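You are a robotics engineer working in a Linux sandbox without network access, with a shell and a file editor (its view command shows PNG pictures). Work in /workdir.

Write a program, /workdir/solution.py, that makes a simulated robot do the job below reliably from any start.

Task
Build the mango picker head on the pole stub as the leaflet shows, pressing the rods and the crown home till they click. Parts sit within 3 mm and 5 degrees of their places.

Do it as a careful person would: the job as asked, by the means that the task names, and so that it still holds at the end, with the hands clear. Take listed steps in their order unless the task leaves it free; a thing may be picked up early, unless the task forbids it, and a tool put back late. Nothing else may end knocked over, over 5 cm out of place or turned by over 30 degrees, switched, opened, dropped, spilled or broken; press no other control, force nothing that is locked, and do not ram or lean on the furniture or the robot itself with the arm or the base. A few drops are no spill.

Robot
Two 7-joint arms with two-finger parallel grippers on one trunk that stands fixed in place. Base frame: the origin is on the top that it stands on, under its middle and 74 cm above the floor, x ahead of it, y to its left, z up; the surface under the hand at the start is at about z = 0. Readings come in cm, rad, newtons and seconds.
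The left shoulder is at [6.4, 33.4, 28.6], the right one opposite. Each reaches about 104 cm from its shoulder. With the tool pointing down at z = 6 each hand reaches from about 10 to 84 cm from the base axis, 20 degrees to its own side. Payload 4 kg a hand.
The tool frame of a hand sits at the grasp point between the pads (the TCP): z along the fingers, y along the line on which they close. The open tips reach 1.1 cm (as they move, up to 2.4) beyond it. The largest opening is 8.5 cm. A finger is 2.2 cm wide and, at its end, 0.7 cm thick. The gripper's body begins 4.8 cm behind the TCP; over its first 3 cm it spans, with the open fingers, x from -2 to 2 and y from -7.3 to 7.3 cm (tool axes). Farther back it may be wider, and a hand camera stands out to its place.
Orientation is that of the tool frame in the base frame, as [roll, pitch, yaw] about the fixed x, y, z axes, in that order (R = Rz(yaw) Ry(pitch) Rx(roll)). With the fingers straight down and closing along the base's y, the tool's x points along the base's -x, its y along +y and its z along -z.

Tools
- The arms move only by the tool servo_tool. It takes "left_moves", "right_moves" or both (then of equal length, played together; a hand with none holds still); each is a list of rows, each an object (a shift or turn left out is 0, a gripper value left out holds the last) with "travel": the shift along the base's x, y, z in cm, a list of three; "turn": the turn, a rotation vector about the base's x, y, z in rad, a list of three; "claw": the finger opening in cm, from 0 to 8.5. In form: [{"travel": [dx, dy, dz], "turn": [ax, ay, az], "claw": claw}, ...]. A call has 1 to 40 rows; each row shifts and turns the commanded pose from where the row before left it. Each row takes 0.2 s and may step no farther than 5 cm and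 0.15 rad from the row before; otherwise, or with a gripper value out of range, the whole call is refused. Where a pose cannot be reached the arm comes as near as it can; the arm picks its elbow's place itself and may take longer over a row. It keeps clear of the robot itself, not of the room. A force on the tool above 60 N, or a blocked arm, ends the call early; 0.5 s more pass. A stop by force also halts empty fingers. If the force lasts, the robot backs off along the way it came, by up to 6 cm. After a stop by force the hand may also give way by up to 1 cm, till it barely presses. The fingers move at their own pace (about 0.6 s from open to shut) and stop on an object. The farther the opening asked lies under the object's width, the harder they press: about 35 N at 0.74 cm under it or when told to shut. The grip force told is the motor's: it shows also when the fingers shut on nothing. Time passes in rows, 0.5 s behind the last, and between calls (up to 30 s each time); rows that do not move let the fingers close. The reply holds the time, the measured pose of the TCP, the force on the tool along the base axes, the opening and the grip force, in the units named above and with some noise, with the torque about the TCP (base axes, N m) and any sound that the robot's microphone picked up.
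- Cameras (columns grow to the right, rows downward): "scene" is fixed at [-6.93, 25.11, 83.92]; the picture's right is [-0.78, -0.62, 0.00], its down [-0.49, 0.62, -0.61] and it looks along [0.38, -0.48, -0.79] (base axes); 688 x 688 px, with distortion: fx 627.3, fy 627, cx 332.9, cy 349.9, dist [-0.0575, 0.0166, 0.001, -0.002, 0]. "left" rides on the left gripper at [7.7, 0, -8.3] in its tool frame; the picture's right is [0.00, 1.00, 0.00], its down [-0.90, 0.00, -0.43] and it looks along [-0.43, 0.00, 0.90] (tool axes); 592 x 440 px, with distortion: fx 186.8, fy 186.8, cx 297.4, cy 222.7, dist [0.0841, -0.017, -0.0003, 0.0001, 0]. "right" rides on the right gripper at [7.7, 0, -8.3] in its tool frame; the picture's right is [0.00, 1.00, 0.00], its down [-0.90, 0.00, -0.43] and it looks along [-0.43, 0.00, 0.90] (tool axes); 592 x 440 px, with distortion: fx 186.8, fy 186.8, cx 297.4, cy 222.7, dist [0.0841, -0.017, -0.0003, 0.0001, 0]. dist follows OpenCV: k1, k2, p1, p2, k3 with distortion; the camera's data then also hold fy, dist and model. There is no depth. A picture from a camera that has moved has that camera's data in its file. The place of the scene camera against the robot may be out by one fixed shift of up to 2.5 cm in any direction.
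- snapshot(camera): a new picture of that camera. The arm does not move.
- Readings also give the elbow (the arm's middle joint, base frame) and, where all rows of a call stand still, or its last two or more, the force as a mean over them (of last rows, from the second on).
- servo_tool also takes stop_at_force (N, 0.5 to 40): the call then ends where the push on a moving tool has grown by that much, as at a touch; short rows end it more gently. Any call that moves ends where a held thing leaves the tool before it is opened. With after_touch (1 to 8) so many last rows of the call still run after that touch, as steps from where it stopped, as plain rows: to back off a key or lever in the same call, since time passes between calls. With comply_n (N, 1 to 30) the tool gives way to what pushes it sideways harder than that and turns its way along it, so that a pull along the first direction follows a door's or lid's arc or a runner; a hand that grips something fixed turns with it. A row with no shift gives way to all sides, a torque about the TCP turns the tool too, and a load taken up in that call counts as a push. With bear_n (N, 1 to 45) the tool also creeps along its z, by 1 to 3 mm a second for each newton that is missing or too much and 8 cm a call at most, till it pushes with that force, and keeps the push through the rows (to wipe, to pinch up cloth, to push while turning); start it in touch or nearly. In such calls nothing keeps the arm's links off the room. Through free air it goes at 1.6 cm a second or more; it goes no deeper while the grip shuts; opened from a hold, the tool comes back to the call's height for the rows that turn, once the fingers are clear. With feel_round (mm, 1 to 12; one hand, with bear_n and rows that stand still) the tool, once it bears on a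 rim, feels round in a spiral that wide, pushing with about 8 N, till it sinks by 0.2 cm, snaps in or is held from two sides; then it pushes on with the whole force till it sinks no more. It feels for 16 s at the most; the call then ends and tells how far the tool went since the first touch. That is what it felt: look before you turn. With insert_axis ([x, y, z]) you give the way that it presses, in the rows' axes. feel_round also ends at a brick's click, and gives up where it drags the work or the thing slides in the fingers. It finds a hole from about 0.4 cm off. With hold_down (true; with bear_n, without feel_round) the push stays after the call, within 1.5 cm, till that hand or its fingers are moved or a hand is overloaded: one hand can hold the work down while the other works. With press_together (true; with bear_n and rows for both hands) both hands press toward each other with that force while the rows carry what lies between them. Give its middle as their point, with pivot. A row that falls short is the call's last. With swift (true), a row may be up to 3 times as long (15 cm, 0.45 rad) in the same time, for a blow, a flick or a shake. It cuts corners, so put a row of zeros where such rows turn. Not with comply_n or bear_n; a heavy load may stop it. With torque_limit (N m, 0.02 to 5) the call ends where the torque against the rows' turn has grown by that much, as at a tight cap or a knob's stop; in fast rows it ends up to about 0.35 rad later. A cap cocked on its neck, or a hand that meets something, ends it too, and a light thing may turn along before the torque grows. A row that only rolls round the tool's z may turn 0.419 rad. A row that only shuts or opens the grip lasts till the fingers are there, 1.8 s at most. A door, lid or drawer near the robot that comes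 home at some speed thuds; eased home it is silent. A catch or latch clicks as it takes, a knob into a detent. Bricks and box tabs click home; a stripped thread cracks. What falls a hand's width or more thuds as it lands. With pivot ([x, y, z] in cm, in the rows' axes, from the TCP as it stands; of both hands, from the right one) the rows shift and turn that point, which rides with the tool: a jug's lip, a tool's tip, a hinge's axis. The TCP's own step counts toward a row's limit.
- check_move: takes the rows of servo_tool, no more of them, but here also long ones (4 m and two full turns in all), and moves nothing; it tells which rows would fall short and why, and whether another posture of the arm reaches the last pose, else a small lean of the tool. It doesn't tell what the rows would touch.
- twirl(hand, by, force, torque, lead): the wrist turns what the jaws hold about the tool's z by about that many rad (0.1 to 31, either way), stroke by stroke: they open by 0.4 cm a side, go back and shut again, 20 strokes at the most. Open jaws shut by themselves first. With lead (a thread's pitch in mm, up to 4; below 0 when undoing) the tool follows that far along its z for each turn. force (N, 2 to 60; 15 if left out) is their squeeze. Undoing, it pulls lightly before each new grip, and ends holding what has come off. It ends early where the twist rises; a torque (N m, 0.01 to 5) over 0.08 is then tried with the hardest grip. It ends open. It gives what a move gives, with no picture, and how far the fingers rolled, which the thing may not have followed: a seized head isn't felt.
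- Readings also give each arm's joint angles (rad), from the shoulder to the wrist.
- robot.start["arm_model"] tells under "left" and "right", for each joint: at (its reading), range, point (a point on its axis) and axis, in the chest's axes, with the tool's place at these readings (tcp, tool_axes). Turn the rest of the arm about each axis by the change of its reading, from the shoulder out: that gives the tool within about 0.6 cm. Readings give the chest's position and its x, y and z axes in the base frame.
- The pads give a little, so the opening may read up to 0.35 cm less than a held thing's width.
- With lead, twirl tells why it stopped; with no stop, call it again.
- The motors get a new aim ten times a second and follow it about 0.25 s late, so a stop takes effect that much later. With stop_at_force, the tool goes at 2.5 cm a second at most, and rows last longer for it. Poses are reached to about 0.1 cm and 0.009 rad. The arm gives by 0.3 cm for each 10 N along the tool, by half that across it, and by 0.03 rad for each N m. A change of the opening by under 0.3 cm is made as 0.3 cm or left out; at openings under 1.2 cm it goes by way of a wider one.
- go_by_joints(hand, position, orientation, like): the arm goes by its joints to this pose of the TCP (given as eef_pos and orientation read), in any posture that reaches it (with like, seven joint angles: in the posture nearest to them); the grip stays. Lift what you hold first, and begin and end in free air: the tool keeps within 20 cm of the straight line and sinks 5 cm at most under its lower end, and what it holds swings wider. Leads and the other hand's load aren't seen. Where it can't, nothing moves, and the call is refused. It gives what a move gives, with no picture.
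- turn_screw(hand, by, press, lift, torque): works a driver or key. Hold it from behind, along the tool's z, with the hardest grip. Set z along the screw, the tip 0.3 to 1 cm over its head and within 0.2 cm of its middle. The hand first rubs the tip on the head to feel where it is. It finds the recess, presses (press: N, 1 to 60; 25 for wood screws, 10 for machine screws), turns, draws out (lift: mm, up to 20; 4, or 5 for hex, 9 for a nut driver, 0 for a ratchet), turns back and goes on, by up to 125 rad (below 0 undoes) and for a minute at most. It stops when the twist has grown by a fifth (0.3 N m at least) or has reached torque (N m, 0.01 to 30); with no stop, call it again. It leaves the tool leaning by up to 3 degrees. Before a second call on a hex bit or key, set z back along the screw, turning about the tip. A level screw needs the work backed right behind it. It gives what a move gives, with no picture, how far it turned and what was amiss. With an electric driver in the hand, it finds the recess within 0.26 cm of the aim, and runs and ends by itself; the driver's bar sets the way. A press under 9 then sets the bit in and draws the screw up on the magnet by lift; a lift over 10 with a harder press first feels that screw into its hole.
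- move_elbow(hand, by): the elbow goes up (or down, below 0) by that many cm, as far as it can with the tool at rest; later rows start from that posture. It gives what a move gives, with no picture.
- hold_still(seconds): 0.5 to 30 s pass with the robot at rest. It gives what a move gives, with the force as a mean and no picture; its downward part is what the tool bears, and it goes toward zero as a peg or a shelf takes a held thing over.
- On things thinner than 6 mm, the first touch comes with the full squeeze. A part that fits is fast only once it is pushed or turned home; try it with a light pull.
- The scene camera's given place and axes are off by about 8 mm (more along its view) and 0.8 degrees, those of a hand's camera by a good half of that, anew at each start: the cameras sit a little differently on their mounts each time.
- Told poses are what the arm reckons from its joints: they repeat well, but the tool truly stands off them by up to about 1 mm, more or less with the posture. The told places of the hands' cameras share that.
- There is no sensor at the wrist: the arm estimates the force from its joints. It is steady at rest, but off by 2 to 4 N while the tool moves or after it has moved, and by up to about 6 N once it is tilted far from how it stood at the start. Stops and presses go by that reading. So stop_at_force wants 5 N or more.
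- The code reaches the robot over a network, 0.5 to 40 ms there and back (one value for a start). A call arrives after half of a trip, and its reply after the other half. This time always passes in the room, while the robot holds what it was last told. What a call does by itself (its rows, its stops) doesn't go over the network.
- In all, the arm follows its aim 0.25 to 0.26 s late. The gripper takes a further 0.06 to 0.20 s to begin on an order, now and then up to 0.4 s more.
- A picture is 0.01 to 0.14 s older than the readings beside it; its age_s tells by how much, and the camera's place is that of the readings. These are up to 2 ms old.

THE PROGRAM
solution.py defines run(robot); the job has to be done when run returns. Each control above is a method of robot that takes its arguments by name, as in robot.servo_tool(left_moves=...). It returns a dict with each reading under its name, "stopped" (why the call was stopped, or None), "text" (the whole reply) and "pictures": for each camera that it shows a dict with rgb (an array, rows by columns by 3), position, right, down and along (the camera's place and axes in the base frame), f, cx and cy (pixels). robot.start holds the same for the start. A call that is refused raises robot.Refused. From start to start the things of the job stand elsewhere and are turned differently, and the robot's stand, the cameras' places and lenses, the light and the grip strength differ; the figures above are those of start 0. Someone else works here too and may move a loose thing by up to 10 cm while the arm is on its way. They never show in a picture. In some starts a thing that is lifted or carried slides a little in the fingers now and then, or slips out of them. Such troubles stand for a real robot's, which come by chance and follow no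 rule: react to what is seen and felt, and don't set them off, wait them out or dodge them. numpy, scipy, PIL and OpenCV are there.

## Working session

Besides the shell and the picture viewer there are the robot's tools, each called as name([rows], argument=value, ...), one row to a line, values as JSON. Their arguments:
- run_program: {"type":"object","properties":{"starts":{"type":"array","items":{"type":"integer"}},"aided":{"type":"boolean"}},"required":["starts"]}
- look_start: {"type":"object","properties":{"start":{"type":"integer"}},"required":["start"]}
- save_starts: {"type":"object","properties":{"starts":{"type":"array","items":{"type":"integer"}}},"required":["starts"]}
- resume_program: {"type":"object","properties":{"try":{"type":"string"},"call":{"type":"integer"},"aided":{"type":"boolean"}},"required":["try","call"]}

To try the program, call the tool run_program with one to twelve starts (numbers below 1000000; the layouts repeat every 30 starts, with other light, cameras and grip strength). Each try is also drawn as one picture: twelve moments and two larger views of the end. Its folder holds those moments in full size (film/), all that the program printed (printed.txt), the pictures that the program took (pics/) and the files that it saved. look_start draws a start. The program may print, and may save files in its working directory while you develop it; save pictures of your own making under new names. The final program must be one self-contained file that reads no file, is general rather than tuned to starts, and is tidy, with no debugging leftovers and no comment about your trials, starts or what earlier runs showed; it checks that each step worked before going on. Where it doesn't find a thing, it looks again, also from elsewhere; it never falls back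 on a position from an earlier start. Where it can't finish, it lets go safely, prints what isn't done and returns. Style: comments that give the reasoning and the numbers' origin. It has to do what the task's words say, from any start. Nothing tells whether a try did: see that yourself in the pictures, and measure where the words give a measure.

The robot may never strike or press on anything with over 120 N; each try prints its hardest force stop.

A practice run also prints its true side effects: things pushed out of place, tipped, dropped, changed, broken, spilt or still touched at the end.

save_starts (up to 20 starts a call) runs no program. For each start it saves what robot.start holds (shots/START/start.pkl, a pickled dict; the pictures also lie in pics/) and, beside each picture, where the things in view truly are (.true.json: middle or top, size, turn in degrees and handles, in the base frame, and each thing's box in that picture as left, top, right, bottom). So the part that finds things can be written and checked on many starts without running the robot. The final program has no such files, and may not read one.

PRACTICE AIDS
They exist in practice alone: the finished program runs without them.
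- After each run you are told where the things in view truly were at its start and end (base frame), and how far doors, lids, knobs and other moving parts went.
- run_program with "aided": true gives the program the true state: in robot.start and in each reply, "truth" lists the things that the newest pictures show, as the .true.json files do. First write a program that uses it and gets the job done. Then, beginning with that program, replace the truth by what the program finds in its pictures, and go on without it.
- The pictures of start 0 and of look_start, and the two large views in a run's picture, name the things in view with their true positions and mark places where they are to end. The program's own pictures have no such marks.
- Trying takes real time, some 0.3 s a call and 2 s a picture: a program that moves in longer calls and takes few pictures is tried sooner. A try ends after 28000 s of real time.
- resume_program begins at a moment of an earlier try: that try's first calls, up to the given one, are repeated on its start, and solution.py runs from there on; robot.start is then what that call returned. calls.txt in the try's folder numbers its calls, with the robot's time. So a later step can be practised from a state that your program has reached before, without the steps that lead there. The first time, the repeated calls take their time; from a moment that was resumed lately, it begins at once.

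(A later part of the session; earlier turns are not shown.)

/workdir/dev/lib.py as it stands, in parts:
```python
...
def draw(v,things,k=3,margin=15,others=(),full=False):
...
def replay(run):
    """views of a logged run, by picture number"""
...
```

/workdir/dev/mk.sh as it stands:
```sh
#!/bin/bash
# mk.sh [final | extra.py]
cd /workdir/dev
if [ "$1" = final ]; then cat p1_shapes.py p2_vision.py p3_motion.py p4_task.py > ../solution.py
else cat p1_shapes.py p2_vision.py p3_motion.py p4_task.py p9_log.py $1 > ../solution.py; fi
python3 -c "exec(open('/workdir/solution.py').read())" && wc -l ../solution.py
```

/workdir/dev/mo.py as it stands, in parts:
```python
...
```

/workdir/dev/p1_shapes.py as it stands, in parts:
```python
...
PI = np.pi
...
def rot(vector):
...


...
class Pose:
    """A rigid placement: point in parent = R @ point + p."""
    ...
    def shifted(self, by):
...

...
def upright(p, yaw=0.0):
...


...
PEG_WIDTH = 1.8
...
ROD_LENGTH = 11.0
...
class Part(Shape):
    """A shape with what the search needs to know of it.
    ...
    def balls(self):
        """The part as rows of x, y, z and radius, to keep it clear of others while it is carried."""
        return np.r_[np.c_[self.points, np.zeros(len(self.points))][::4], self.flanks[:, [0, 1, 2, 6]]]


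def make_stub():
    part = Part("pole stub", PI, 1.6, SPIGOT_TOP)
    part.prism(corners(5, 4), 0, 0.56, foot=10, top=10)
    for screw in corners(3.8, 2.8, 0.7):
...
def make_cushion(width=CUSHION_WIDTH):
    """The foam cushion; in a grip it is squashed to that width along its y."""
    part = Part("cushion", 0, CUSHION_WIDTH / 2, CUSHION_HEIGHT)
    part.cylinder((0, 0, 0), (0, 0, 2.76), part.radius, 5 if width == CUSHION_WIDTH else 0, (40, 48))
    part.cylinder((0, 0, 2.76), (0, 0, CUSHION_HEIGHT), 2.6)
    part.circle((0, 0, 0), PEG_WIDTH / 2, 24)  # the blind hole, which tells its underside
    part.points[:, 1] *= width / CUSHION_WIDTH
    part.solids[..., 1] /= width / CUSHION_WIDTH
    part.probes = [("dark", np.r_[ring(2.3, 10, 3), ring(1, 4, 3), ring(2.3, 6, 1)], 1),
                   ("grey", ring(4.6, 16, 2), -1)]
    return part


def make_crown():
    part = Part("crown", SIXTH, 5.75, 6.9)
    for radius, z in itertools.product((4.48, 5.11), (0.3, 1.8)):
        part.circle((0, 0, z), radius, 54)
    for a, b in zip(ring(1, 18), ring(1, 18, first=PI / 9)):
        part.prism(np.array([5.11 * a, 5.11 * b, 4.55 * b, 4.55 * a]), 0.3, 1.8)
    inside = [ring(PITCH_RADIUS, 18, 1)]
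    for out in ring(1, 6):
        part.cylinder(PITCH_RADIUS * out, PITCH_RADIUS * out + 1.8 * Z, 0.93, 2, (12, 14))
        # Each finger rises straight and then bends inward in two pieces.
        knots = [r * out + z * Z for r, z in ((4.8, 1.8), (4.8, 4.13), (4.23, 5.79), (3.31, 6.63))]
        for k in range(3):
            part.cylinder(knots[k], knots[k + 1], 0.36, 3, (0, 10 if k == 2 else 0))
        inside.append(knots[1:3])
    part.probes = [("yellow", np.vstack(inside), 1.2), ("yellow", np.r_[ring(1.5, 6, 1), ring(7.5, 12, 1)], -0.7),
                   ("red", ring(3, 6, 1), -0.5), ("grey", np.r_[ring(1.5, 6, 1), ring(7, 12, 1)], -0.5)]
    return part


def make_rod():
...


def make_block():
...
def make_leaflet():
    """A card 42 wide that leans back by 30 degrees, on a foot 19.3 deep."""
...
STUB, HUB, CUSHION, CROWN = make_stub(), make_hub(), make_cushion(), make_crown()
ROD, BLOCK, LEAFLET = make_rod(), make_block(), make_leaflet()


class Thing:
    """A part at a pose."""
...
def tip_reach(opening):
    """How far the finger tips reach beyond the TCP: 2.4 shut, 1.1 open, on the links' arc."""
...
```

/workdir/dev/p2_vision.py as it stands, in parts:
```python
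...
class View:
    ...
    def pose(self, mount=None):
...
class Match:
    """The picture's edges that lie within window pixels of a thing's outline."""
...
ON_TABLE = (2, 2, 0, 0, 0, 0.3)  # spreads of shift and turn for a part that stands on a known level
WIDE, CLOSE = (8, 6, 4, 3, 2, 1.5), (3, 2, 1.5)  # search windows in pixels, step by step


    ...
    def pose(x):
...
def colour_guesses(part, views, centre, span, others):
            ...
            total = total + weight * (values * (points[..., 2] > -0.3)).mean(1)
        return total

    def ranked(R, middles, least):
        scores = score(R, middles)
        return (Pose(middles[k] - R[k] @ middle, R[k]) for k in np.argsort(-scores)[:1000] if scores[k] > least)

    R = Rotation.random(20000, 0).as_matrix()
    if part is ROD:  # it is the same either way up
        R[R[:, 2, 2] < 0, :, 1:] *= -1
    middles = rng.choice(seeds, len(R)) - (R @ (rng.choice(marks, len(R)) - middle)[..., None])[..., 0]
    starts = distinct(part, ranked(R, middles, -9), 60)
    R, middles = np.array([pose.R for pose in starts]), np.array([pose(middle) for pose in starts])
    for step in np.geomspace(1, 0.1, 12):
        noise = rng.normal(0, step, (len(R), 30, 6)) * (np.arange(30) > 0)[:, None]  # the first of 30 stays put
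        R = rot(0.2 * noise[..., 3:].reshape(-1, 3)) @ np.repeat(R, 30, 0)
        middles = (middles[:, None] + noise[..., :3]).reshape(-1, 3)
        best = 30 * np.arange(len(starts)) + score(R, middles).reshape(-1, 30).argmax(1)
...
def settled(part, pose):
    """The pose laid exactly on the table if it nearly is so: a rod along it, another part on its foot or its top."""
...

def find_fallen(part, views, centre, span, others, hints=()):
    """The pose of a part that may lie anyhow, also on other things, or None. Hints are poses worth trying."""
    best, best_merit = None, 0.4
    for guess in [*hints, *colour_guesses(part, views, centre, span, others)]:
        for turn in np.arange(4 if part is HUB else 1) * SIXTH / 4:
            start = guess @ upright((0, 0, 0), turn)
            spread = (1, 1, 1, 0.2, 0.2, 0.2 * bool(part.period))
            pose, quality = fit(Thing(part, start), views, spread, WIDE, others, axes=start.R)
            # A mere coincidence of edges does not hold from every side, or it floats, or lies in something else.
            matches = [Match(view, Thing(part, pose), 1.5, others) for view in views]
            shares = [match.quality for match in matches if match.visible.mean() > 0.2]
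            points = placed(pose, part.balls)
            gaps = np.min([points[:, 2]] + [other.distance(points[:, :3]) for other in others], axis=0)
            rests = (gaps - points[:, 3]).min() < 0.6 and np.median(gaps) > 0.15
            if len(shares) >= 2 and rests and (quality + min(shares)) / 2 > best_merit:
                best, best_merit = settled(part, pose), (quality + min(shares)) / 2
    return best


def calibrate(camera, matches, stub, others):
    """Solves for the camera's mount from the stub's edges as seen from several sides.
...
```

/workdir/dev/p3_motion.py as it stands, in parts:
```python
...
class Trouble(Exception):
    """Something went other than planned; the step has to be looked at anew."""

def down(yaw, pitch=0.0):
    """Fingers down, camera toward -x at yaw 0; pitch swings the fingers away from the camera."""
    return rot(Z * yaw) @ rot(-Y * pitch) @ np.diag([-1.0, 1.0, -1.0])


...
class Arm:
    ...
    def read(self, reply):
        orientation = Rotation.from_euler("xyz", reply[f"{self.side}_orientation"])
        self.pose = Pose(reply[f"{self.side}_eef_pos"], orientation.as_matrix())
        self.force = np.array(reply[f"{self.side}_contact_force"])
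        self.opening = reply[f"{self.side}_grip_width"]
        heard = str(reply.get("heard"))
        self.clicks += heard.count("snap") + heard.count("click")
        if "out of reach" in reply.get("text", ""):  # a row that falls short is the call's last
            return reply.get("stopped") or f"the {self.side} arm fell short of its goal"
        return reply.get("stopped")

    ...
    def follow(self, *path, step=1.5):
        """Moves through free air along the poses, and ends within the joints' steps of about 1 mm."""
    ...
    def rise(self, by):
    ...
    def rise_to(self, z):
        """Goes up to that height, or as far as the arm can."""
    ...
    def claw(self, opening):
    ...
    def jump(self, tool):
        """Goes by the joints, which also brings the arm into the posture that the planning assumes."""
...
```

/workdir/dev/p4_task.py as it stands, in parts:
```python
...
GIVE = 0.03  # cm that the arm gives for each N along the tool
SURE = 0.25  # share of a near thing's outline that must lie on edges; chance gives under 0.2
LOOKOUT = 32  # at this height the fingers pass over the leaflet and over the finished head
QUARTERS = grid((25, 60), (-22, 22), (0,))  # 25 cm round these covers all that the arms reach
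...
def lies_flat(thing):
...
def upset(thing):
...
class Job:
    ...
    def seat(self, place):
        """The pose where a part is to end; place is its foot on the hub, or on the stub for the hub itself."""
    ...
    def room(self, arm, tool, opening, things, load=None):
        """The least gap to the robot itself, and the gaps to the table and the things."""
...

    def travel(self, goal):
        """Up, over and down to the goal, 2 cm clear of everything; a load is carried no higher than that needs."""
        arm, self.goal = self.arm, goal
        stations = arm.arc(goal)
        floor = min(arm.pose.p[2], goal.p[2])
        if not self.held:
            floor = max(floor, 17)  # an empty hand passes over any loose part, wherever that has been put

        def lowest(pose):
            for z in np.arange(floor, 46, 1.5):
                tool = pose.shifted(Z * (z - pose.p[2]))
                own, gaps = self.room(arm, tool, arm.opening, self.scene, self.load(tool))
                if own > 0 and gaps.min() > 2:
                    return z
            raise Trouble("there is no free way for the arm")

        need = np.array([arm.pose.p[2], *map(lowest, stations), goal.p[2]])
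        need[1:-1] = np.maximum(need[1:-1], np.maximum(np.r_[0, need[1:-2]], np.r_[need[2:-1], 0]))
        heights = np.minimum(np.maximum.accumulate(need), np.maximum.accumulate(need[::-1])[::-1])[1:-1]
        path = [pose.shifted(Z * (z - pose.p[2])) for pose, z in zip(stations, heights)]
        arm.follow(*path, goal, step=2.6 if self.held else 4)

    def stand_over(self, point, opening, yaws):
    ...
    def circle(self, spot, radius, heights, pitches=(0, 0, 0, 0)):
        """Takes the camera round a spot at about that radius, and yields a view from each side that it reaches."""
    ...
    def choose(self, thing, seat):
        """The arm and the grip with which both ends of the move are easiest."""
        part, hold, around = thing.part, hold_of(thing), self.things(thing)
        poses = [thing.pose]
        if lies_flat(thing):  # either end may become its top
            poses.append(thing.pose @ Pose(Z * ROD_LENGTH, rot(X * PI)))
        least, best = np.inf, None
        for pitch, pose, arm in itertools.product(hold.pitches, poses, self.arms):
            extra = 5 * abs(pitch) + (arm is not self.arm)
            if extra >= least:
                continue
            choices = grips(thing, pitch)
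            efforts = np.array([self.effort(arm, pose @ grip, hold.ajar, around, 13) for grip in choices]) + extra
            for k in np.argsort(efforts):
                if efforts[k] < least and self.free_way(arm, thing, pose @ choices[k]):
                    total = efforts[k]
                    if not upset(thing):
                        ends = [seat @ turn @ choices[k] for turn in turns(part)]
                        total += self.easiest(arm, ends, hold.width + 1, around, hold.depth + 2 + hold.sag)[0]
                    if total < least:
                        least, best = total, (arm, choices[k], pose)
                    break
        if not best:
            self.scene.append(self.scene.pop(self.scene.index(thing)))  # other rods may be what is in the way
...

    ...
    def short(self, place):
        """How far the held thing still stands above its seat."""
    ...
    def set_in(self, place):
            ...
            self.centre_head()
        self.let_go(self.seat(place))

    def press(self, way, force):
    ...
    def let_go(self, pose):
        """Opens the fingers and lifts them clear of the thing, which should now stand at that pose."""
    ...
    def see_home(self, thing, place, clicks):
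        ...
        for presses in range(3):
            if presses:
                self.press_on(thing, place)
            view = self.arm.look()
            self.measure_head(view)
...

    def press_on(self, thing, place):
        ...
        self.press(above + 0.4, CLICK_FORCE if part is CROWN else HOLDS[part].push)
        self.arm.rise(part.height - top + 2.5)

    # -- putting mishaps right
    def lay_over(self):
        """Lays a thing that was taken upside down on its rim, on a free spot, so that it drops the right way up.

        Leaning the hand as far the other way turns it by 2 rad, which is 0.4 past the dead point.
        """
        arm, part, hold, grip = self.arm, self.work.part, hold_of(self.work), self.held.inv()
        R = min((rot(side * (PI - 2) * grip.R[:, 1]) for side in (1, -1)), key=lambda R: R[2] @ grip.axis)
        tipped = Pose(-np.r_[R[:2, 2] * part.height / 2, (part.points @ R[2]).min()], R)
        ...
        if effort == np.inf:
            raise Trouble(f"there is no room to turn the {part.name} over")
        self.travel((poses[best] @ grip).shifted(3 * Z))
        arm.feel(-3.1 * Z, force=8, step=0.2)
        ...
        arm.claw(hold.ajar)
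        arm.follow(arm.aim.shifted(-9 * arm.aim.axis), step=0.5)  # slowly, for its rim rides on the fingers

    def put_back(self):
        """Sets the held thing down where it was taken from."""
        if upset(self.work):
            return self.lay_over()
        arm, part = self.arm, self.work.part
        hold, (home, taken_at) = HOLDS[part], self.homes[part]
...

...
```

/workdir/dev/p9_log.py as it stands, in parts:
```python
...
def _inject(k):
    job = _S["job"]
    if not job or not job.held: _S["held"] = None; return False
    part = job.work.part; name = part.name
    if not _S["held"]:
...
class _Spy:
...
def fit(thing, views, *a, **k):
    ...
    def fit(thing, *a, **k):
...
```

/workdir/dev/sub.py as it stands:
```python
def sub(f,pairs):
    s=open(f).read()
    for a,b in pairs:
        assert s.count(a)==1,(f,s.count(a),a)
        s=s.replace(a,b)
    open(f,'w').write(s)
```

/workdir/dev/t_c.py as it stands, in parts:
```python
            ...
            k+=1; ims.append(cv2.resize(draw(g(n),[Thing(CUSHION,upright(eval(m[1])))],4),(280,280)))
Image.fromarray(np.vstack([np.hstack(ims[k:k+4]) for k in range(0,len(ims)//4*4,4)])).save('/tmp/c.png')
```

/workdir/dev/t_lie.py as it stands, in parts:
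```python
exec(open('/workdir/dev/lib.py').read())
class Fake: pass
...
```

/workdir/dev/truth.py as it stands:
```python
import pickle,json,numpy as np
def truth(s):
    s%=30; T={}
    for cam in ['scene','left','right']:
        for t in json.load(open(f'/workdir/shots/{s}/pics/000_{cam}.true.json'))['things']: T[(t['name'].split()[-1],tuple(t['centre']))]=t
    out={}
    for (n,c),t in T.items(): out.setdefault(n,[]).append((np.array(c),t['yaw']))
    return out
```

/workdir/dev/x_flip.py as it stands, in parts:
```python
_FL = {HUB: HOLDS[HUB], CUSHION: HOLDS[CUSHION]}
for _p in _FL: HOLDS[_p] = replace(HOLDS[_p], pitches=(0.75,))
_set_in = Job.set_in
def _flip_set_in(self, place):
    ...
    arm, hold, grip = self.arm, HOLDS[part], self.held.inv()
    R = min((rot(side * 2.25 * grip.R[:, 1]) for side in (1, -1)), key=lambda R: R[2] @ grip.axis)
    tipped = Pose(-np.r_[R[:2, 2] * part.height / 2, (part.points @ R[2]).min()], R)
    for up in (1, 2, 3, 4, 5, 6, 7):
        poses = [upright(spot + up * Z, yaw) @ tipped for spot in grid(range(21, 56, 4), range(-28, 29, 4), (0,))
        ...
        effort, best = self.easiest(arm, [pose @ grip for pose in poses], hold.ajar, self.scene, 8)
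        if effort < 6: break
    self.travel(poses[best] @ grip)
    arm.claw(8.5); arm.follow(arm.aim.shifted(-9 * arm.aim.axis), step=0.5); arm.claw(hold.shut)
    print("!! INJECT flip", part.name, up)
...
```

```bash
cd /workdir/runs; tail -42 019_start5/log.txt | head -34 | cut -c1-230; echo ======; grep -n "fit_part cushion" 019_start8/log.txt; sed -n '/fit_part cushion/,$p' 019_start8/log.txt | cut -c1-210
```

```text
   #40 t107 l servo 1 {'claw': 8.5} p[42.63, 30.38, 7.43] F[4.7, -1.0, 2.8] w8.51/0.1 el[39.3, 58.0, 34.4] q3 0.30 q7 -2.54  
   #41 t111 l servo 18  p[36.31, 36.69, 8.14] F[4.2, 1.3, 1.4] w8.51/0.0 el[30.49, 66.31, 36.31] q3 0.37 q7 -2.57  
   #42 t113 l servo 1 {'claw': 0.0} p[36.33, 36.69, 8.13] F[4.3, 1.3, 1.5] w0.0/27.9 el[30.49, 66.31, 36.31] q3 0.37 q7 -2.57  
!! INJECT flip hub 3
Mishap with the hub: INJECTED flip
> recover  #42
   #43 t114 l servo 1 {'claw': 3.0} p[36.33, 36.69, 8.13] F[4.3, 1.3, 1.6] w3.0/0.0 el[30.49, 66.31, 36.31] q3 0.37 q7 -2.57  
> search hub #43
   #44 t118 l servo 16  p[36.27, 36.67, 32.18] F[4.6, 1.9, 2.7] w3.0/0.0 el[26.91, 48.5, 61.7] q3 0.90 q7 -3.07  
   #45 t118 l servo 28  p[36.2, 36.49, 32.13] F[4.7, 1.3, 1.1] w3.0/0.0 el[27.4, 47.7, 61.7] q3 0.97 q7 -3.07 {'left hand out of reach, approached as far as the arm can': 'row 2 (row 2: joint 6, 7 at its end (1 is at the shoulder)
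  TROUBLE in search: the left arm fell short of its goal
Mishap with the hub: the left arm fell short of its goal
> recover  #45
> search hub #45
   #46 t120 l servo 31  p[36.12, 36.36, 31.87] F[4.3, 1.4, 1.1] w3.0/0.0 el[27.68, 46.89, 61.8] q3 1.04 q7 -3.05 {'left hand out of reach, approached as far as the arm can': 'row 2 (row 2: joint 6, 7 at its end (1 is at the should
  TROUBLE in search: the left arm fell short of its goal
Mishap with the hub: the left arm fell short of its goal
> recover  #46
> search hub #46
   #47 t120 l servo 1  p[36.1, 36.38, 31.97] F[4.1, 1.6, 1.3] w3.0/0.0 el[27.68, 46.79, 61.9] q3 1.04 q7 -3.06  
   #48 t121 l servo 28  p[36.11, 36.37, 31.85] F[3.9, 1.4, 2.5] w3.0/0.0 el[27.6, 46.6, 61.99] q3 1.05 q7 -3.07 {'left hand out of reach, approached as far as the arm can': 'row 2 (row 2: joint 6, 7 at its end (1 is at the shoulde
  TROUBLE in search: the left arm fell short of its goal
Mishap with the hub: the left arm fell short of its goal
> recover  #48
> search hub #48
   #49 t122 l servo 1  p[36.03, 36.28, 31.95] F[3.9, 2.0, 2.4] w3.0/0.0 el[27.48, 46.5, 62.22] q3 1.05 q7 -3.07  
   #50 t123 l servo 31  p[35.93, 36.15, 31.85] F[3.9, 0.7, 1.9] w3.0/0.0 el[27.91, 45.89, 62.22] q3 1.11 q7 -3.06 {'left hand out of reach, approached as far as the arm can': 'row 2 (row 2: joint 4, 6, 7 at its end (1 is at the sh
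  TROUBLE in search: the left arm fell short of its goal
Mishap with the hub: the left arm fell short of its goal
> recover  #50
> search hub #50
   #51 t124 l servo 1  p[35.93, 36.18, 31.96] F[4.5, 1.1, 1.5] w3.0/0.1 el[27.8, 45.8, 62.19] q3 1.11 q7 -3.07  
   #52 t125 l servo 27  p[35.83, 36.23, 31.82] F[5.0, 2.4, 2.3] w3.0/0.0 el[27.69, 45.81, 62.3] q3 1.12 q7 -3.06 {'left hand out of reach, approached as far as the arm can': 'row 2 (row 2: joint 4, 6, 7 at its end (1 is at the sho
  TROUBLE in search: the left arm fell short of its goal
======
133:> fit_part cushion  #73
> fit_part cushion  #73
> take cushion  #73
> choose cushion  #73
  chose left pitch 0.75
   #74 t180 l servo 1 {'claw': 7.6} p[29.1, 5.21, 15.85] F[-0.1, -1.3, -1.8] w7.68/0.0 el[9.4, 18.11, 67.81] q3 -2.59 q7 1.82  
   #75 t183 l servo 12  p[16.97, -5.43, 8.08] F[0.4, -2.7, 0.4] w7.68/0.0 el[-0.7, -5.12, 45.3] q3 -2.36 q7 0.62  
  PIC 23 #76 left w 7.68 mount [0.4511, 0.2424, -0.541, 0.0019, -0.0025, -0.0071] tool [16.97, -5.43, 8.08] [-1.7796, 1.7815, 0.7049]
> refresh  cushion #76
  fit cushion q0.81 [17.2, 0.43, 0.0] yaw 0.1 lean 0.0 moved [0.18, 0.47, 0.0] | err [0.1, 0.43, -0.05] dyaw -0.0 tilt 0 z [0.0, 3.1]
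   #77 t184 l servo 1  p[17.17, -4.95, 8.07] F[0.3, -2.8, -0.5] w7.68/0.0 el[-0.69, -4.91, 45.62] q3 -2.35 q7 0.63  
  PIC 24 #78 left w 7.68 mount [0.4511, 0.2424, -0.541, 0.0019, -0.0025, -0.0071] tool [17.17, -4.95, 8.07] [-1.7789, 1.785, 0.7008]
> refresh  cushion #78
  fit cushion q0.81 [17.2, 0.42, 0.0] yaw 0.1 lean 0.0 moved [0.01, -0.01, 0.0] | err [0.1, 0.42, -0.05] dyaw -0.0 tilt 0 z [0.0, 3.1]
   #79 t185 l servo 1  p[17.17, -4.97, 8.08] F[0.3, -2.8, -0.5] w7.68/0.0 el[-0.69, -4.91, 45.62] q3 -2.35 q7 0.63  
   #80 t190 l servo 24 {'stop_at_force': 8} p[17.15, -0.19, 3.06] F[2.8, -3.0, 0.5] w7.68/0.1 el[-1.79, -5.08, 44.8] q3 -2.37 q7 0.67  
   #81 t192 l servo 1 {'claw': 4.7} p[17.15, -0.23, 3.09] F[2.8, -2.8, 0.6] w5.47/13.3 el[-1.79, -4.99, 44.9] q3 -2.37 q7 0.67  
   #82 t192 l servo 2  p[17.16, -0.17, 5.22] F[1.5, -2.1, -1.8] w5.47/13.7 el[-1.3, -4.19, 46.9] q3 -2.39 q7 0.65  
   #83 t202 l servo 32  p[50.23, 22.67, 12.82] F[-4.9, 1.4, -0.3] w5.47/14.3 el[44.61, 28.29, 44.81] q3 -2.26 q7 2.95 {'left hand out of reach, approached as far as the arm can': 'row 28 (row 28: joint 1, 6 at 
Mishap with the cushion: the left arm fell short of its goal
> recover  #83
   #84 t202 l servo 2  p[50.19, 22.61, 15.84] F[-3.2, 2.3, -1.6] w5.47/14.8 el[43.29, 28.29, 47.61] q3 -2.26 q7 2.90  
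> set_in  #84
   #85 t207 l servo 20  p[29.69, 4.65, 15.9] F[-0.5, -1.0, -1.2] w5.47/14.5 el[18.8, -1.51, 49.11] q3 -2.14 q7 0.40  
  PIC 25 #86 left w 5.47 mount [0.4511, 0.2424, -0.541, 0.0019, -0.0025, -0.0071] tool [29.69, 4.65, 15.9] [-2.6674, 0.7136, 1.0547]
  fit cushion q0.41 [29.35, 4.96, 12.92] yaw 150.1 lean 0.2 moved [0.2, -0.05, 0.11] | err [-0.15, 0.17, 0.07] dyaw -0.0 tilt 0 z [12.8, 15.9]
  fit hub q0.51 [29.16, 4.98, 5.22] yaw 89.8 lean 0.0 moved [0.08, -0.11, 0.19] | err [0.16, -0.02, 0.22] dyaw -0.2 tilt 0 z [5.0, 11.0]
   #87 t208 l servo 1  p[29.55, 4.57, 15.55] F[-0.6, -1.2, -2.0] w5.47/14.2 el[18.71, -1.61, 49.0] q3 -2.14 q7 0.40  
   #88 t215 l servo 32 {'stop_at_force': 14} p[29.52, 4.62, 12.92] F[-1.8, -1.6, 10.3] w5.76/22.6 el[19.11, -2.3, 47.42] q3 -2.15 q7 0.41  
> press   #88
   #89 t216 l servo 2  p[29.52, 4.64, 12.86] F[-2.2, -1.0, 14.5] w5.76/22.9 el[19.1, -2.39, 47.3] q3 -2.15 q7 0.41  
   #90 t217 l servo 2  p[29.53, 4.64, 12.86] F[-0.8, -2.8, -0.4] w5.76/22.7 el[18.99, -2.41, 47.39] q3 -2.14 q7 0.41  
> let_go  #90
   #91 t218 l servo 1 {'claw': 7.0} p[29.5, 4.59, 12.87] F[-0.2, -2.1, -1.8] w7.04/0.0 el[18.99, -2.41, 47.39] q3 -2.14 q7 0.41  
   #92 t219 l servo 3  p[29.53, 4.57, 17.21] F[-0.9, -2.0, -2.4] w7.04/0.0 el[18.28, -1.29, 49.59] q3 -2.11 q7 0.40  
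> see_home cushion   #92
  PIC 26 #93 left w 7.04 mount [0.4511, 0.2424, -0.541, 0.0019, -0.0025, -0.0071] tool [29.53, 4.57, 17.21] [-2.6689, 0.7154, 1.0507]
  fit hub q0.52 [29.14, 4.98, 5.23] yaw 89.7 lean 0.0 moved [0.06, -0.11, 0.2] | err [0.14, -0.02, 0.23] dyaw -0.3 tilt 0 z [5.0, 11.0]
  fit cushion q0.29 [29.14, 4.94, 9.39] yaw 89.9 lean 0.2 moved [-0.02, -0.05, 0.17] | err [0.03, 0.13, -0.56] dyaw -0.0 tilt 11 z [9.3, 13.8]
The picker head is built; the six rods and the crown clicked.
> withdraw  #93
   #94 t222 l servo 10  p[29.52, 4.64, 30.41] F[-0.6, -2.5, -2.0] w7.04/0.1 el[24.29, 13.69, 61.2] q3 -3.06 q7 -0.15 {'left hand out of reach, approached as far as the arm can': 'row 10 (row 10: joint 3, 6 at i
   #95 t227 l servo 25  p[35.85, 16.05, 40.03] F[-1.0, -0.1, -2.5] w7.04/0.0 el[6.19, 26.7, 70.21] q3 -2.17 q7 -1.90  
   #96 t228 l servo 1  p[36.08, 16.0, 40.0] F[-1.2, 0.4, -2.0] w7.04/0.0 el[6.39, 26.31, 70.2] q3 -2.17 q7 -1.88  
```

```bash
cd /workdir/dev; grep -n "fallen\|cands\|search\|lay_over\|chose\|fit cushion" ../runs/019_start0/log.txt | cut -c1-220 | tail -22; grep -n "fallen\|cands\|search\|lay_over\|chose\|fit cushion" ../runs/019_start29/log.txt | cut -c1-220 | tail -22; for r in 019_start0 019_start29; do grep -B14 "fallen cushion" ../runs/$r/log.txt | grep PIC | cut -c1-12 | tr '\n' ' '; echo; done
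```

```text
79:> search hub #42
90:  fallen hub in 4 17.0s: [52.84, 22.49, 0.83] yaw -12.0 lean 38.5 | err [0.09, -0.23, -0.12] dyaw -5.0 tilt 40 z [-4.1, 10.6]
91:    cands 52 [(0.58, [54.1, 23.9, 3.2], 39), (0.58, [54.1, 23.9, 3.2], 39), (0.58, [54.1, 23.9, 3.2], 38), (0.57, [54.1, 23.9, 3.1], 38), (0.49, [54.8, 24.7, 4.4], 145), (0.49, [54.8, 24.7, 4.4], 144)]
96:  chose left pitch 0.0
132:  chose left pitch 0.75
138:  fit cushion q0.91 [15.15, 9.48, 0.0] yaw 0.1 lean 0.0 moved [-0.27, -0.28, 0.0] | err [-0.25, -0.32, -0.05] dyaw -0.0 tilt 0 z [0.0, 3.1]
143:  fit cushion q0.87 [15.13, 9.5, 0.0] yaw 0.1 lean 0.0 moved [-0.02, 0.02, 0.0] | err [-0.27, -0.3, -0.05] dyaw -0.0 tilt 0 z [0.0, 3.1]
157:> search cushion #87
168:  fallen cushion in 4 5.6s: [51.43, 23.52, 3.1] yaw -155.2 lean 180.0 | err [0.03, -0.18, -0.05] dyaw -0.0 tilt 180 z [0.0, 3.1]
169:    cands 13 [(0.86, [51.4, 23.5, 1.2], 178), (0.85, [51.4, 23.5, 1.2], 177), (0.84, [51.4, 23.5, 1.3], 179), (0.84, [51.4, 23.5, 1.3], 178), (0.83, [51.4, 23.5, 1.5], 2), (0.82, [51.4, 23.5, 1.5], 4)]
174:  chose left pitch 2.29
179:  fit cushion q0.68 [51.36, 23.59, 3.1] yaw 90.0 lean 180.0 moved [-0.07, 0.07, 0.0] | err [-0.04, -0.11, -0.05] dyaw 0.0 tilt 180 z [0.0, 3.1]
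183:  fit cushion q0.67 [51.36, 23.59, 3.1] yaw 90.0 lean 180.0 moved [-0.01, -0.0, 0.0] | err [-0.04, -0.11, -0.05] dyaw -0.0 tilt 180 z [0.0, 3.1]
191:> lay_over  #106
197:> search cushion #111
213:  fallen cushion in 4 6.0s: [44.84, -27.59, 2.82] yaw 142.5 lean 89.9 | err [0.03, -0.02, 0.02] dyaw -0.0 tilt 90 z [-0.6, 6.3]
214:    cands 13 [(0.62, [44.0, -28.9, 2.8], 90), (0.62, [44.0, -28.9, 2.7], 98), (0.44, [44.3, -28.4, 2.5], 47), (0.43, [44.4, -28.2, 2.4], 50), (0.43, [43.9, -29.2, 3.3], 110), (0.42, [44.4, -28.2, 2.4], 50)]
219:  chose right pitch 0.75
224:  fit cushion q0.75 [44.87, -27.37, 2.82] yaw -121.6 lean 89.9 moved [0.03, 0.23, 0.0] | err [0.06, 0.21, 0.02] dyaw 0.0 tilt 90 z [-0.6, 6.3]
228:  fit cushion q0.73 [44.85, -27.37, 2.82] yaw -121.7 lean 89.9 moved [-0.01, -0.01, 0.0] | err [0.04, 0.21, 0.02] dyaw -0.0 tilt 90 z [-0.6, 6.3]
237:  fit cushion q0.81 [34.07, -5.16, 12.88] yaw 150.1 lean 0.1 moved [0.04, 0.06, 0.19] | err [-0.03, 0.14, 0.03] dyaw -0.0 tilt 0 z [12.8, 15.9]
252:  fit cushion q0.91 [33.98, -4.91, 9.02] yaw 43.2 lean 0.4 moved [-0.08, 0.04, 0.05] | err [-0.03, 0.19, -0.03] dyaw -0.0 tilt 0 z [9.0, 12.1]
114:  fit cushion q0.60 [43.41, -12.84, -0.0] yaw 0.1 lean 0.0 moved [-0.01, 0.01, 0.0] | err [0.21, 0.26, -0.05] dyaw -0.0 tilt 0 z [0.0, 3.1]
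144:  chose right pitch 0.75
149:  fit cushion q0.86 [43.25, -12.78, -0.0] yaw 0.1 lean 0.0 moved [-0.16, 0.06, 0.0] | err [0.05, 0.32, -0.05] dyaw -0.0 tilt 0 z [0.0, 3.1]
153:  fit cushion q0.86 [43.23, -12.77, -0.0] yaw 0.1 lean 0.0 moved [-0.02, 0.02, 0.0] | err [0.03, 0.33, -0.05] dyaw -0.0 tilt 0 z [0.0, 3.1]
162:> search cushion #89
174:  fallen cushion in 4 4.8s: [44.5, -14.28, 3.1] yaw -31.8 lean 180.0 | err [0.1, 0.02, -0.05] dyaw -0.0 tilt 0 z [0.0, 3.1]
175:    cands 13 [(0.85, [44.5, -14.3, 1.4], 2), (0.84, [44.5, -14.3, 1.4], 2), (0.84, [44.5, -14.3, 1.4], 1), (0.82, [44.5, -14.3, 1.4], 3), (0.82, [44.5, -14.3, 1.4], 2), (0.82, [44.5, -14.3, 1.4], 1)]
180:  chose right pitch 2.29
186:  fit cushion q0.41 [44.58, -13.98, 3.1] yaw -66.9 lean 180.0 moved [0.08, 0.3, 0.0] | err [0.18, 0.32, -0.05] dyaw 0.0 tilt 0 z [0.0, 3.1]
191:  fit cushion q0.39 [44.65, -13.89, 3.1] yaw -66.9 lean 180.0 moved [0.07, 0.09, 0.0] | err [0.25, 0.41, -0.05] dyaw 0.0 tilt 0 z [0.0, 3.1]
200:> lay_over  #109
201:  TROUBLE in lay_over: there is no room to turn the cushion over
208:> lay_over  #111
209:  TROUBLE in lay_over: there is no room to turn the cushion over
214:> lay_over  #112
215:  TROUBLE in lay_over: there is no room to turn the cushion over
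222:> lay_over  #114
223:  TROUBLE in lay_over: there is no room to turn the cushion over
228:> lay_over  #115
229:  TROUBLE in lay_over: there is no room to turn the cushion over
235:> lay_over  #115
236:  TROUBLE in lay_over: there is no room to turn the cushion over
  PIC 25 #90   PIC 26 #92   PIC 27 #94   PIC 28 #96   PIC 31 #11   PIC 32 #12   PIC 33 #12   PIC 34 #12 
  PIC 25 #92   PIC 26 #94   PIC 27 #96   PIC 28 #98 
```

```bash
cd /workdir/dev; cat > t_h.py <<'E'
exec(open('/workdir/dev/lib.py').read())
ims=[]
for run,ns,c in (('019_start0',(25,26,27,28,29),(51.4,23.55,0)),('019_start29',(25,26,27,28,29),(44.5,-14.28,0))):
    g=replay(run); vs=[g(n) for n in ns]
    for r in (0.8,0.9,1.0,1.1):
        hole=Part('hole',0,r,0); hole.circle((0,0,3.1),r,24)
        print(run,r,[round(Match(v,Thing(hole,upright(c)),1.5).quality,2) for v in vs],fit(Thing(hole,upright(c)),vs[:4],(.2,.2,.2,0,0,0),CLOSE)[1])
    ims+=[cv2.resize(draw(v,[Thing(CUSHION,upright(c))],4),(240,240)) for v in vs]
Image.fromarray(np.vstack([np.hstack(ims[k:k+5]) for k in range(0,len(ims),5)])).save('/tmp/c.png')
E
python3 t_h.py
```

```text
019_start0 0.8 [0.68, 0.75, 0.56, 0.59, 0.46] 0.6864952869614852
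019_start0 0.9 [0.88, 0.82, 0.58, 0.72, 0.41] 0.9259823993517692
019_start0 1.0 [0.74, 0.63, 0.56, 0.73, 0.47] 0.8095305306677361
019_start0 1.1 [0.42, 0.35, 0.49, 0.61, 0.47] 0.485688910198041
019_start29 0.8 [0.0, 0.0, 0.0, 0.0, 0.0] 0.0
019_start29 0.9 [0.0, 0.0, 0.0, 0.0, 0.0] 0.0
019_start29 1.0 [0.0, 0.0, 0.0, 0.0, 0.0] 0.0
019_start29 1.1 [0.0, 0.0, 0.0, 0.0, 0.0] 0.0
```

View /tmp/c.png

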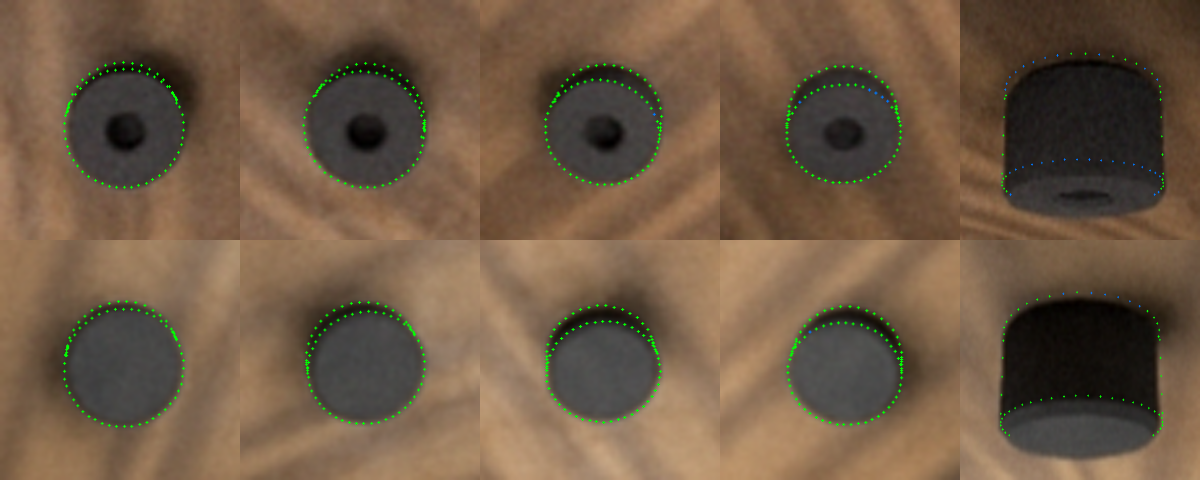

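```bash
cd /workdir/dev; python3 - <<'E'
from sub import sub
sub('p1_shapes.py',[
('''    part.circle((0, 0, 0), PEG_WIDTH / 2, 24)  # the blind hole, which tells its underside
''',''),
('''def make_crown():''','''def make_hole():
    """The rim of the blind hole in the cushion's underside."""
    part = Part("hole", 0, PEG_WIDTH / 2, 0)
    part.circle((0, 0, 0), part.radius, 24)
    return part


def make_crown():'''),
('''ROD, BLOCK, LEAFLET = make_rod(), make_block(), make_leaflet()
''','''ROD, BLOCK, LEAFLET, HOLE = make_rod(), make_block(), make_leaflet(), make_hole()
'''),
('''        return np.r_[np.c_[self.points, np.zeros(len(self.points))][::4], self.flanks[:, [0, 1, 2, 6]]]
''','''        return np.r_[np.c_[self.points, np.zeros(len(self.points))][::4], self.flanks[:, [0, 1, 2, 6]]]

    def either_way(self, pose):
        """The pose, and the one in which the part fills the same room with top and foot swapped."""
        return [pose, pose @ Pose(Z * self.height, rot(X * PI))]
'''),
])
sub('p2_vision.py',[
('''    if part is ROD:  # it is the same either way up
''','''    if part in (ROD, CUSHION):  # their outlines are the same either way up
'''),
('''def find_fallen(''','''def hole_seen(pose, views):
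    """Above 0 if the cushion's hole is seen where that pose has it, below 0 if a plain face is seen there."""
    matches = [Match(view, Thing(HOLE, pose), 1.5, [Thing(CUSHION, pose)]) for view in views]
    return sum(match.quality - SURE for match in matches if match.visible.all())


def find_fallen('''),
('''                best, best_merit = settled(part, pose), (quality + min(shares)) / 2
    return best
''','''                best, best_merit = settled(part, pose), (quality + min(shares)) / 2
    if best and part is CUSHION:
        best = max(part.either_way(best), key=lambda pose: hole_seen(pose, views))
    return best
'''),
('''WIDE, CLOSE = (8, 6, 4, 3, 2, 1.5), (3, 2, 1.5)  # search windows in pixels, step by step
''','''WIDE = (8, 6, 4, 3, 2, 1.5)  # search windows in pixels, step by step
SURE = 0.25  # share of a near thing's outline that must lie on edges; chance gives under 0.2
'''),
])
sub('p3_motion.py',[
('''def down(yaw, pitch=0.0):''','''FELL_SHORT = "the arm is at the end of its joints' range"


def down(yaw, pitch=0.0):'''),
('''reply.get("stopped") or f"the {self.side} arm fell short of its goal"''','''reply.get("stopped") or FELL_SHORT'''),
])
sub('p4_task.py',[
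('''SURE = 0.25  # share of a near thing's outline that must lie on edges; chance gives under 0.2
''',''),
('''    def travel(self, goal):
        """Up, over and down to the goal, 2 cm clear of everything; a load is carried no higher than that needs."""
        arm, self.goal = self.arm, goal
''','''    def way_to(self, goal):
        """Up, over and down to the goal, 2 cm clear of everything; a load is carried no higher than that needs."""
        arm = self.arm
'''),
('''        path = [pose.shifted(Z * (z - pose.p[2])) for pose, z in zip(stations, heights)]
        arm.follow(*path, goal, step=2.6 if self.held else 4)
''','''        return [*(pose.shifted(Z * (z - pose.p[2])) for pose, z in zip(stations, heights)), goal]

    def travel(self, goal):
        """Goes to the goal. An arm that has wound itself up on the way unwinds high over the table and goes anew."""
        arm, self.goal, step = self.arm, goal, 2.6 if self.held else 4
        try:
            arm.follow(*self.way_to(goal), step=step)
        except Trouble as trouble:
            if str(trouble) != FELL_SHORT:
                raise
            arm.rise_to(arm.ready.p[2])
            if arm.pose.p[2] < 24:  # going by the joints may take the tool 5 cm lower
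                raise
            arm.jump(arm.ready)
            arm.follow(*self.way_to(goal), step=step)
'''),
('''        poses = [thing.pose]
        if lies_flat(thing):  # either end may become its top
            poses.append(thing.pose @ Pose(Z * ROD_LENGTH, rot(X * PI)))
''','''        poses = part.either_way(thing.pose) if lies_flat(thing) else [thing.pose]
'''),
('''        self.let_go(self.seat(place))
''','''        self.let_go(self.seat(place).shifted(Z * max(self.short(place), 0)))
'''),
('''            if presses:
                thing.pose = self.seat(place)
''',''),
('''        self.arm.rise(part.height - top + 2.5)
''','''        thing.pose = seat.shifted(Z * max(self.arm.pose.p[2] - tip_reach(opening) - top - seat.p[2], 0))
        self.arm.rise(part.height - top + 2.5)
'''),
('''        Leaning the hand as far the other way turns it by 2 rad, which is 0.4 past the dead point.
''','''        Leaning the hand as far the other way turns it by 1.9 rad, past the dead point. Tells whether there was room.
'''),
('(PI - 2) * grip','(PI - 1.9) * grip'),
('''            raise Trouble(f"there is no room to turn the {part.name} over")
''','''            return False
'''),
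('''step=0.5)  # slowly, for its rim rides on the fingers
''','''step=0.5)  # slowly, for its rim rides on the fingers
        return True
'''),
('''        if upset(self.work):
            return self.lay_over()
''','''        if upset(self.work) and self.lay_over():
            return
'''),
])
sub('x_flip.py',[('side * 2.25','side * 2.6'),('(1, 2, 3, 4, 5, 6, 7)','(1, 2, 3, 4, 5, 6, 7, 8, 9)'),('if effort < 6: break','if effort < 7: break'),
("    self.travel(poses[best] @ grip)\n","    if effort == np.inf: return _set_in(self, place)\n    self.travel(poses[best] @ grip)\n")])
E
grep -n CLOSE p*.py | grep -v _v; ./mk.sh x_flip.py
```

```text
1748 ../solution.py
```

run_program(starts=[5,8,29,13], aided=true)

```text
start 5: the program ran to its end; ended at 167 s after 73 calls; force stops 0; side effects: none; picture: runs/020_start5/film.png
truly, at the start (base frame, cm): picker hub middle [29.6, 5.4, 3.0], turned 175.0 degrees; fruit cushion middle [44.6, 1.7, 1.6], turned 139.0 degrees; basket rod middle [33.6, -17.6, 6.3], turned -96.0 degrees; basket rod middle [33.0, -22.5, 6.3], turned -96.0 degrees; basket rod middle [32.4, -27.5, 6.3], turned -96.0 degrees; basket rod middle [39.0, -18.2, 6.3], turned -96.0 degrees; basket rod middle [38.5, -23.2, 6.3], turned -96.0 degrees; basket rod middle [37.9, -28.1, 6.3], turned -96.0 degrees; finger crown middle [22.0, 24.3, 3.5], turned 40.0 degrees; rod block middle [35.7, -22.8, 1.7], turned -96.0 degrees; leaflet middle [67.9, -4.1, 13.3], turned -79.0 degrees
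truly, at the end (base frame, cm): picker hub middle [34.0, -5.0, 8.0], turned 150.0 degrees; fruit cushion middle [33.9, -4.9, 10.6], turned 97.0 degrees; basket rod middle [33.6, -17.6, 6.3], turned -96.0 degrees; basket rod middle [33.0, -22.5, 6.3], turned -96.0 degrees; basket rod middle [32.4, -27.5, 6.3], turned -96.0 degrees; basket rod middle [39.0, -18.2, 6.3], turned -96.0 degrees; basket rod middle [38.5, -23.2, 6.3], turned -96.0 degrees; basket rod middle [37.9, -28.1, 6.3], turned -96.0 degrees; finger crown middle [22.0, 24.3, 3.5], turned 40.0 degrees
The picker head is built; the six rods and the crown clicked.
calls 73 pics 19 cpu 17

start 8: the program ran to its end; ended at 172 s after 87 calls; force stops 0; side effects: none; picture: runs/020_start8/film.png
truly, at the start (base frame, cm): picker hub middle [5.0, 15.2, 3.0], turned -158.0 degrees; fruit cushion middle [17.1, 0.0, 1.6], turned 110.0 degrees; basket rod middle [30.7, -9.5, 6.3], turned -90.0 degrees; basket rod middle [30.7, -14.5, 6.3], turned -90.0 degrees; basket rod middle [30.7, -19.5, 6.3], turned -90.0 degrees; basket rod middle [36.2, -9.5, 6.3], turned -90.0 degrees; basket rod middle [36.2, -14.5, 6.3], turned -90.0 degrees; basket rod middle [36.2, -19.5, 6.3], turned -90.0 degrees; finger crown middle [29.9, 29.4, 3.5], turned 85.0 degrees; rod block middle [33.5, -14.5, 1.7], turned -90.0 degrees; leaflet middle [62.7, -1.1, 13.3], turned -81.0 degrees
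truly, at the end (base frame, cm): picker hub middle [29.0, 5.0, 8.0], turned -151.0 degrees; fruit cushion middle [29.0, 5.0, 10.6], turned 168.0 degrees; basket rod middle [30.7, -9.5, 6.3], turned -90.0 degrees; basket rod middle [30.7, -14.5, 6.3], turned -90.0 degrees; basket rod middle [30.7, -19.5, 6.3], turned -90.0 degrees; basket rod middle [36.2, -9.5, 6.3], turned -90.0 degrees; basket rod middle [36.2, -14.5, 6.3], turned -90.0 degrees; basket rod middle [36.2, -19.5, 6.3], turned -90.0 degrees; finger crown middle [29.9, 29.4, 3.5], turned 85.0 degrees; leaflet middle [62.7, -1.1, 13.3], turned -81.0 degrees
The picker head is built; the six rods and the crown clicked.
calls 87 pics 21 cpu 14

start 29: the program ran to its end; ended at 161 s after 76 calls; force stops 0; side effects: none; picture: runs/020_start29/film.png
truly, at the start (base frame, cm): picker hub middle [18.1, 18.1, 3.0], turned 169.0 degrees; fruit cushion middle [43.1, -12.9, 1.6], turned 135.0 degrees; basket rod middle [21.6, -22.4, 6.3], turned -103.0 degrees; basket rod middle [20.5, -27.3, 6.3], turned -103.0 degrees; basket rod middle [19.3, -32.2, 6.3], turned -103.0 degrees; basket rod middle [26.9, -23.6, 6.3], turned -103.0 degrees; basket rod middle [25.8, -28.5, 6.3], turned -103.0 degrees; basket rod middle [24.7, -33.4, 6.3], turned -103.0 degrees; finger crown middle [35.7, 28.1, 3.5], turned 165.0 degrees; leaflet middle [64.0, -16.1, 13.3], turned -95.0 degrees; rod block middle [23.1, -27.9, 1.7], turned -103.0 degrees
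truly, at the end (base frame, cm): picker hub middle [29.0, -5.0, 8.0], turned -90.0 degrees; fruit cushion middle [29.1, -5.0, 10.6], turned 105.0 degrees; basket rod middle [21.6, -22.4, 6.3], turned -103.0 degrees; basket rod middle [20.5, -27.3, 6.3], turned -103.0 degrees; basket rod middle [19.3, -32.2, 6.3], turned -103.0 degrees; basket rod middle [26.9, -23.6, 6.3], turned -103.0 degrees; basket rod middle [25.8, -28.5, 6.3], turned -103.0 degrees; basket rod middle [24.7, -33.4, 6.3], turned -103.0 degrees; finger crown middle [35.7, 28.1, 3.5], turned 165.0 degrees
The picker head is built; the six rods and the crown clicked.
calls 76 pics 20 cpu 15

start 13: the program ran to its end; ended at 166 s after 72 calls; force stops 0; side effects: none; picture: runs/020_start13/film.png
truly, at the start (base frame, cm): picker hub middle [9.2, 16.4, 3.0], turned 14.0 degrees; fruit cushion middle [34.5, 6.0, 1.6], turned -74.0 degrees; basket rod middle [21.7, -16.4, 6.3], turned -98.0 degrees; basket rod middle [21.0, -21.3, 6.3], turned -98.0 degrees; basket rod middle [20.3, -26.3, 6.3], turned -98.0 degrees; basket rod middle [27.1, -17.1, 6.3], turned -98.0 degrees; basket rod middle [26.4, -22.1, 6.3], turned -98.0 degrees; basket rod middle [25.8, -27.0, 6.3], turned -98.0 degrees; finger crown middle [27.0, 26.8, 3.5], turned -175.0 degrees; leaflet middle [62.2, -10.3, 13.3], turned -85.0 degrees; rod block middle [23.7, -21.7, 1.7], turned -98.0 degrees
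truly, at the end (base frame, cm): picker hub middle [29.0, -5.0, 8.0], turned 90.0 degrees; fruit cushion middle [29.1, -5.0, 10.6], turned -90.0 degrees; basket rod middle [21.7, -16.4, 6.3], turned -98.0 degrees; basket rod middle [21.0, -21.3, 6.3], turned -98.0 degrees; basket rod middle [20.3, -26.3, 6.3], turned -98.0 degrees; basket rod middle [27.1, -17.1, 6.3], turned -98.0 degrees; basket rod middle [26.4, -22.1, 6.3], turned -98.0 degrees; basket rod middle [25.8, -27.0, 6.3], turned -98.0 degrees; finger crown middle [27.0, 26.8, 3.5], turned -175.0 degrees
The picker head is built; the six rods and the crown clicked.
calls 72 pics 19 cpu 15
```

```bash
cd /workdir/dev; python3 - <<'E'
from sub import sub
sub('x_flip.py',[('side * 2.6','side * (2.4 if part is HUB else 2.25)'),('pitches=(0.75,)','pitches=(0.95,) if _p is HUB else (0.8,)'),('if effort < 7: break','if effort < 9: break'),
("arm.claw(8.5); arm.follow(arm.aim.shifted(-9 * arm.aim.axis), step=0.5)","arm.claw(8.5); arm.follow(arm.aim.shifted(-9 * arm.aim.axis), step=1.5)")])
E
./mk.sh x_flip.py
```

```text
1748 ../solution.py
```

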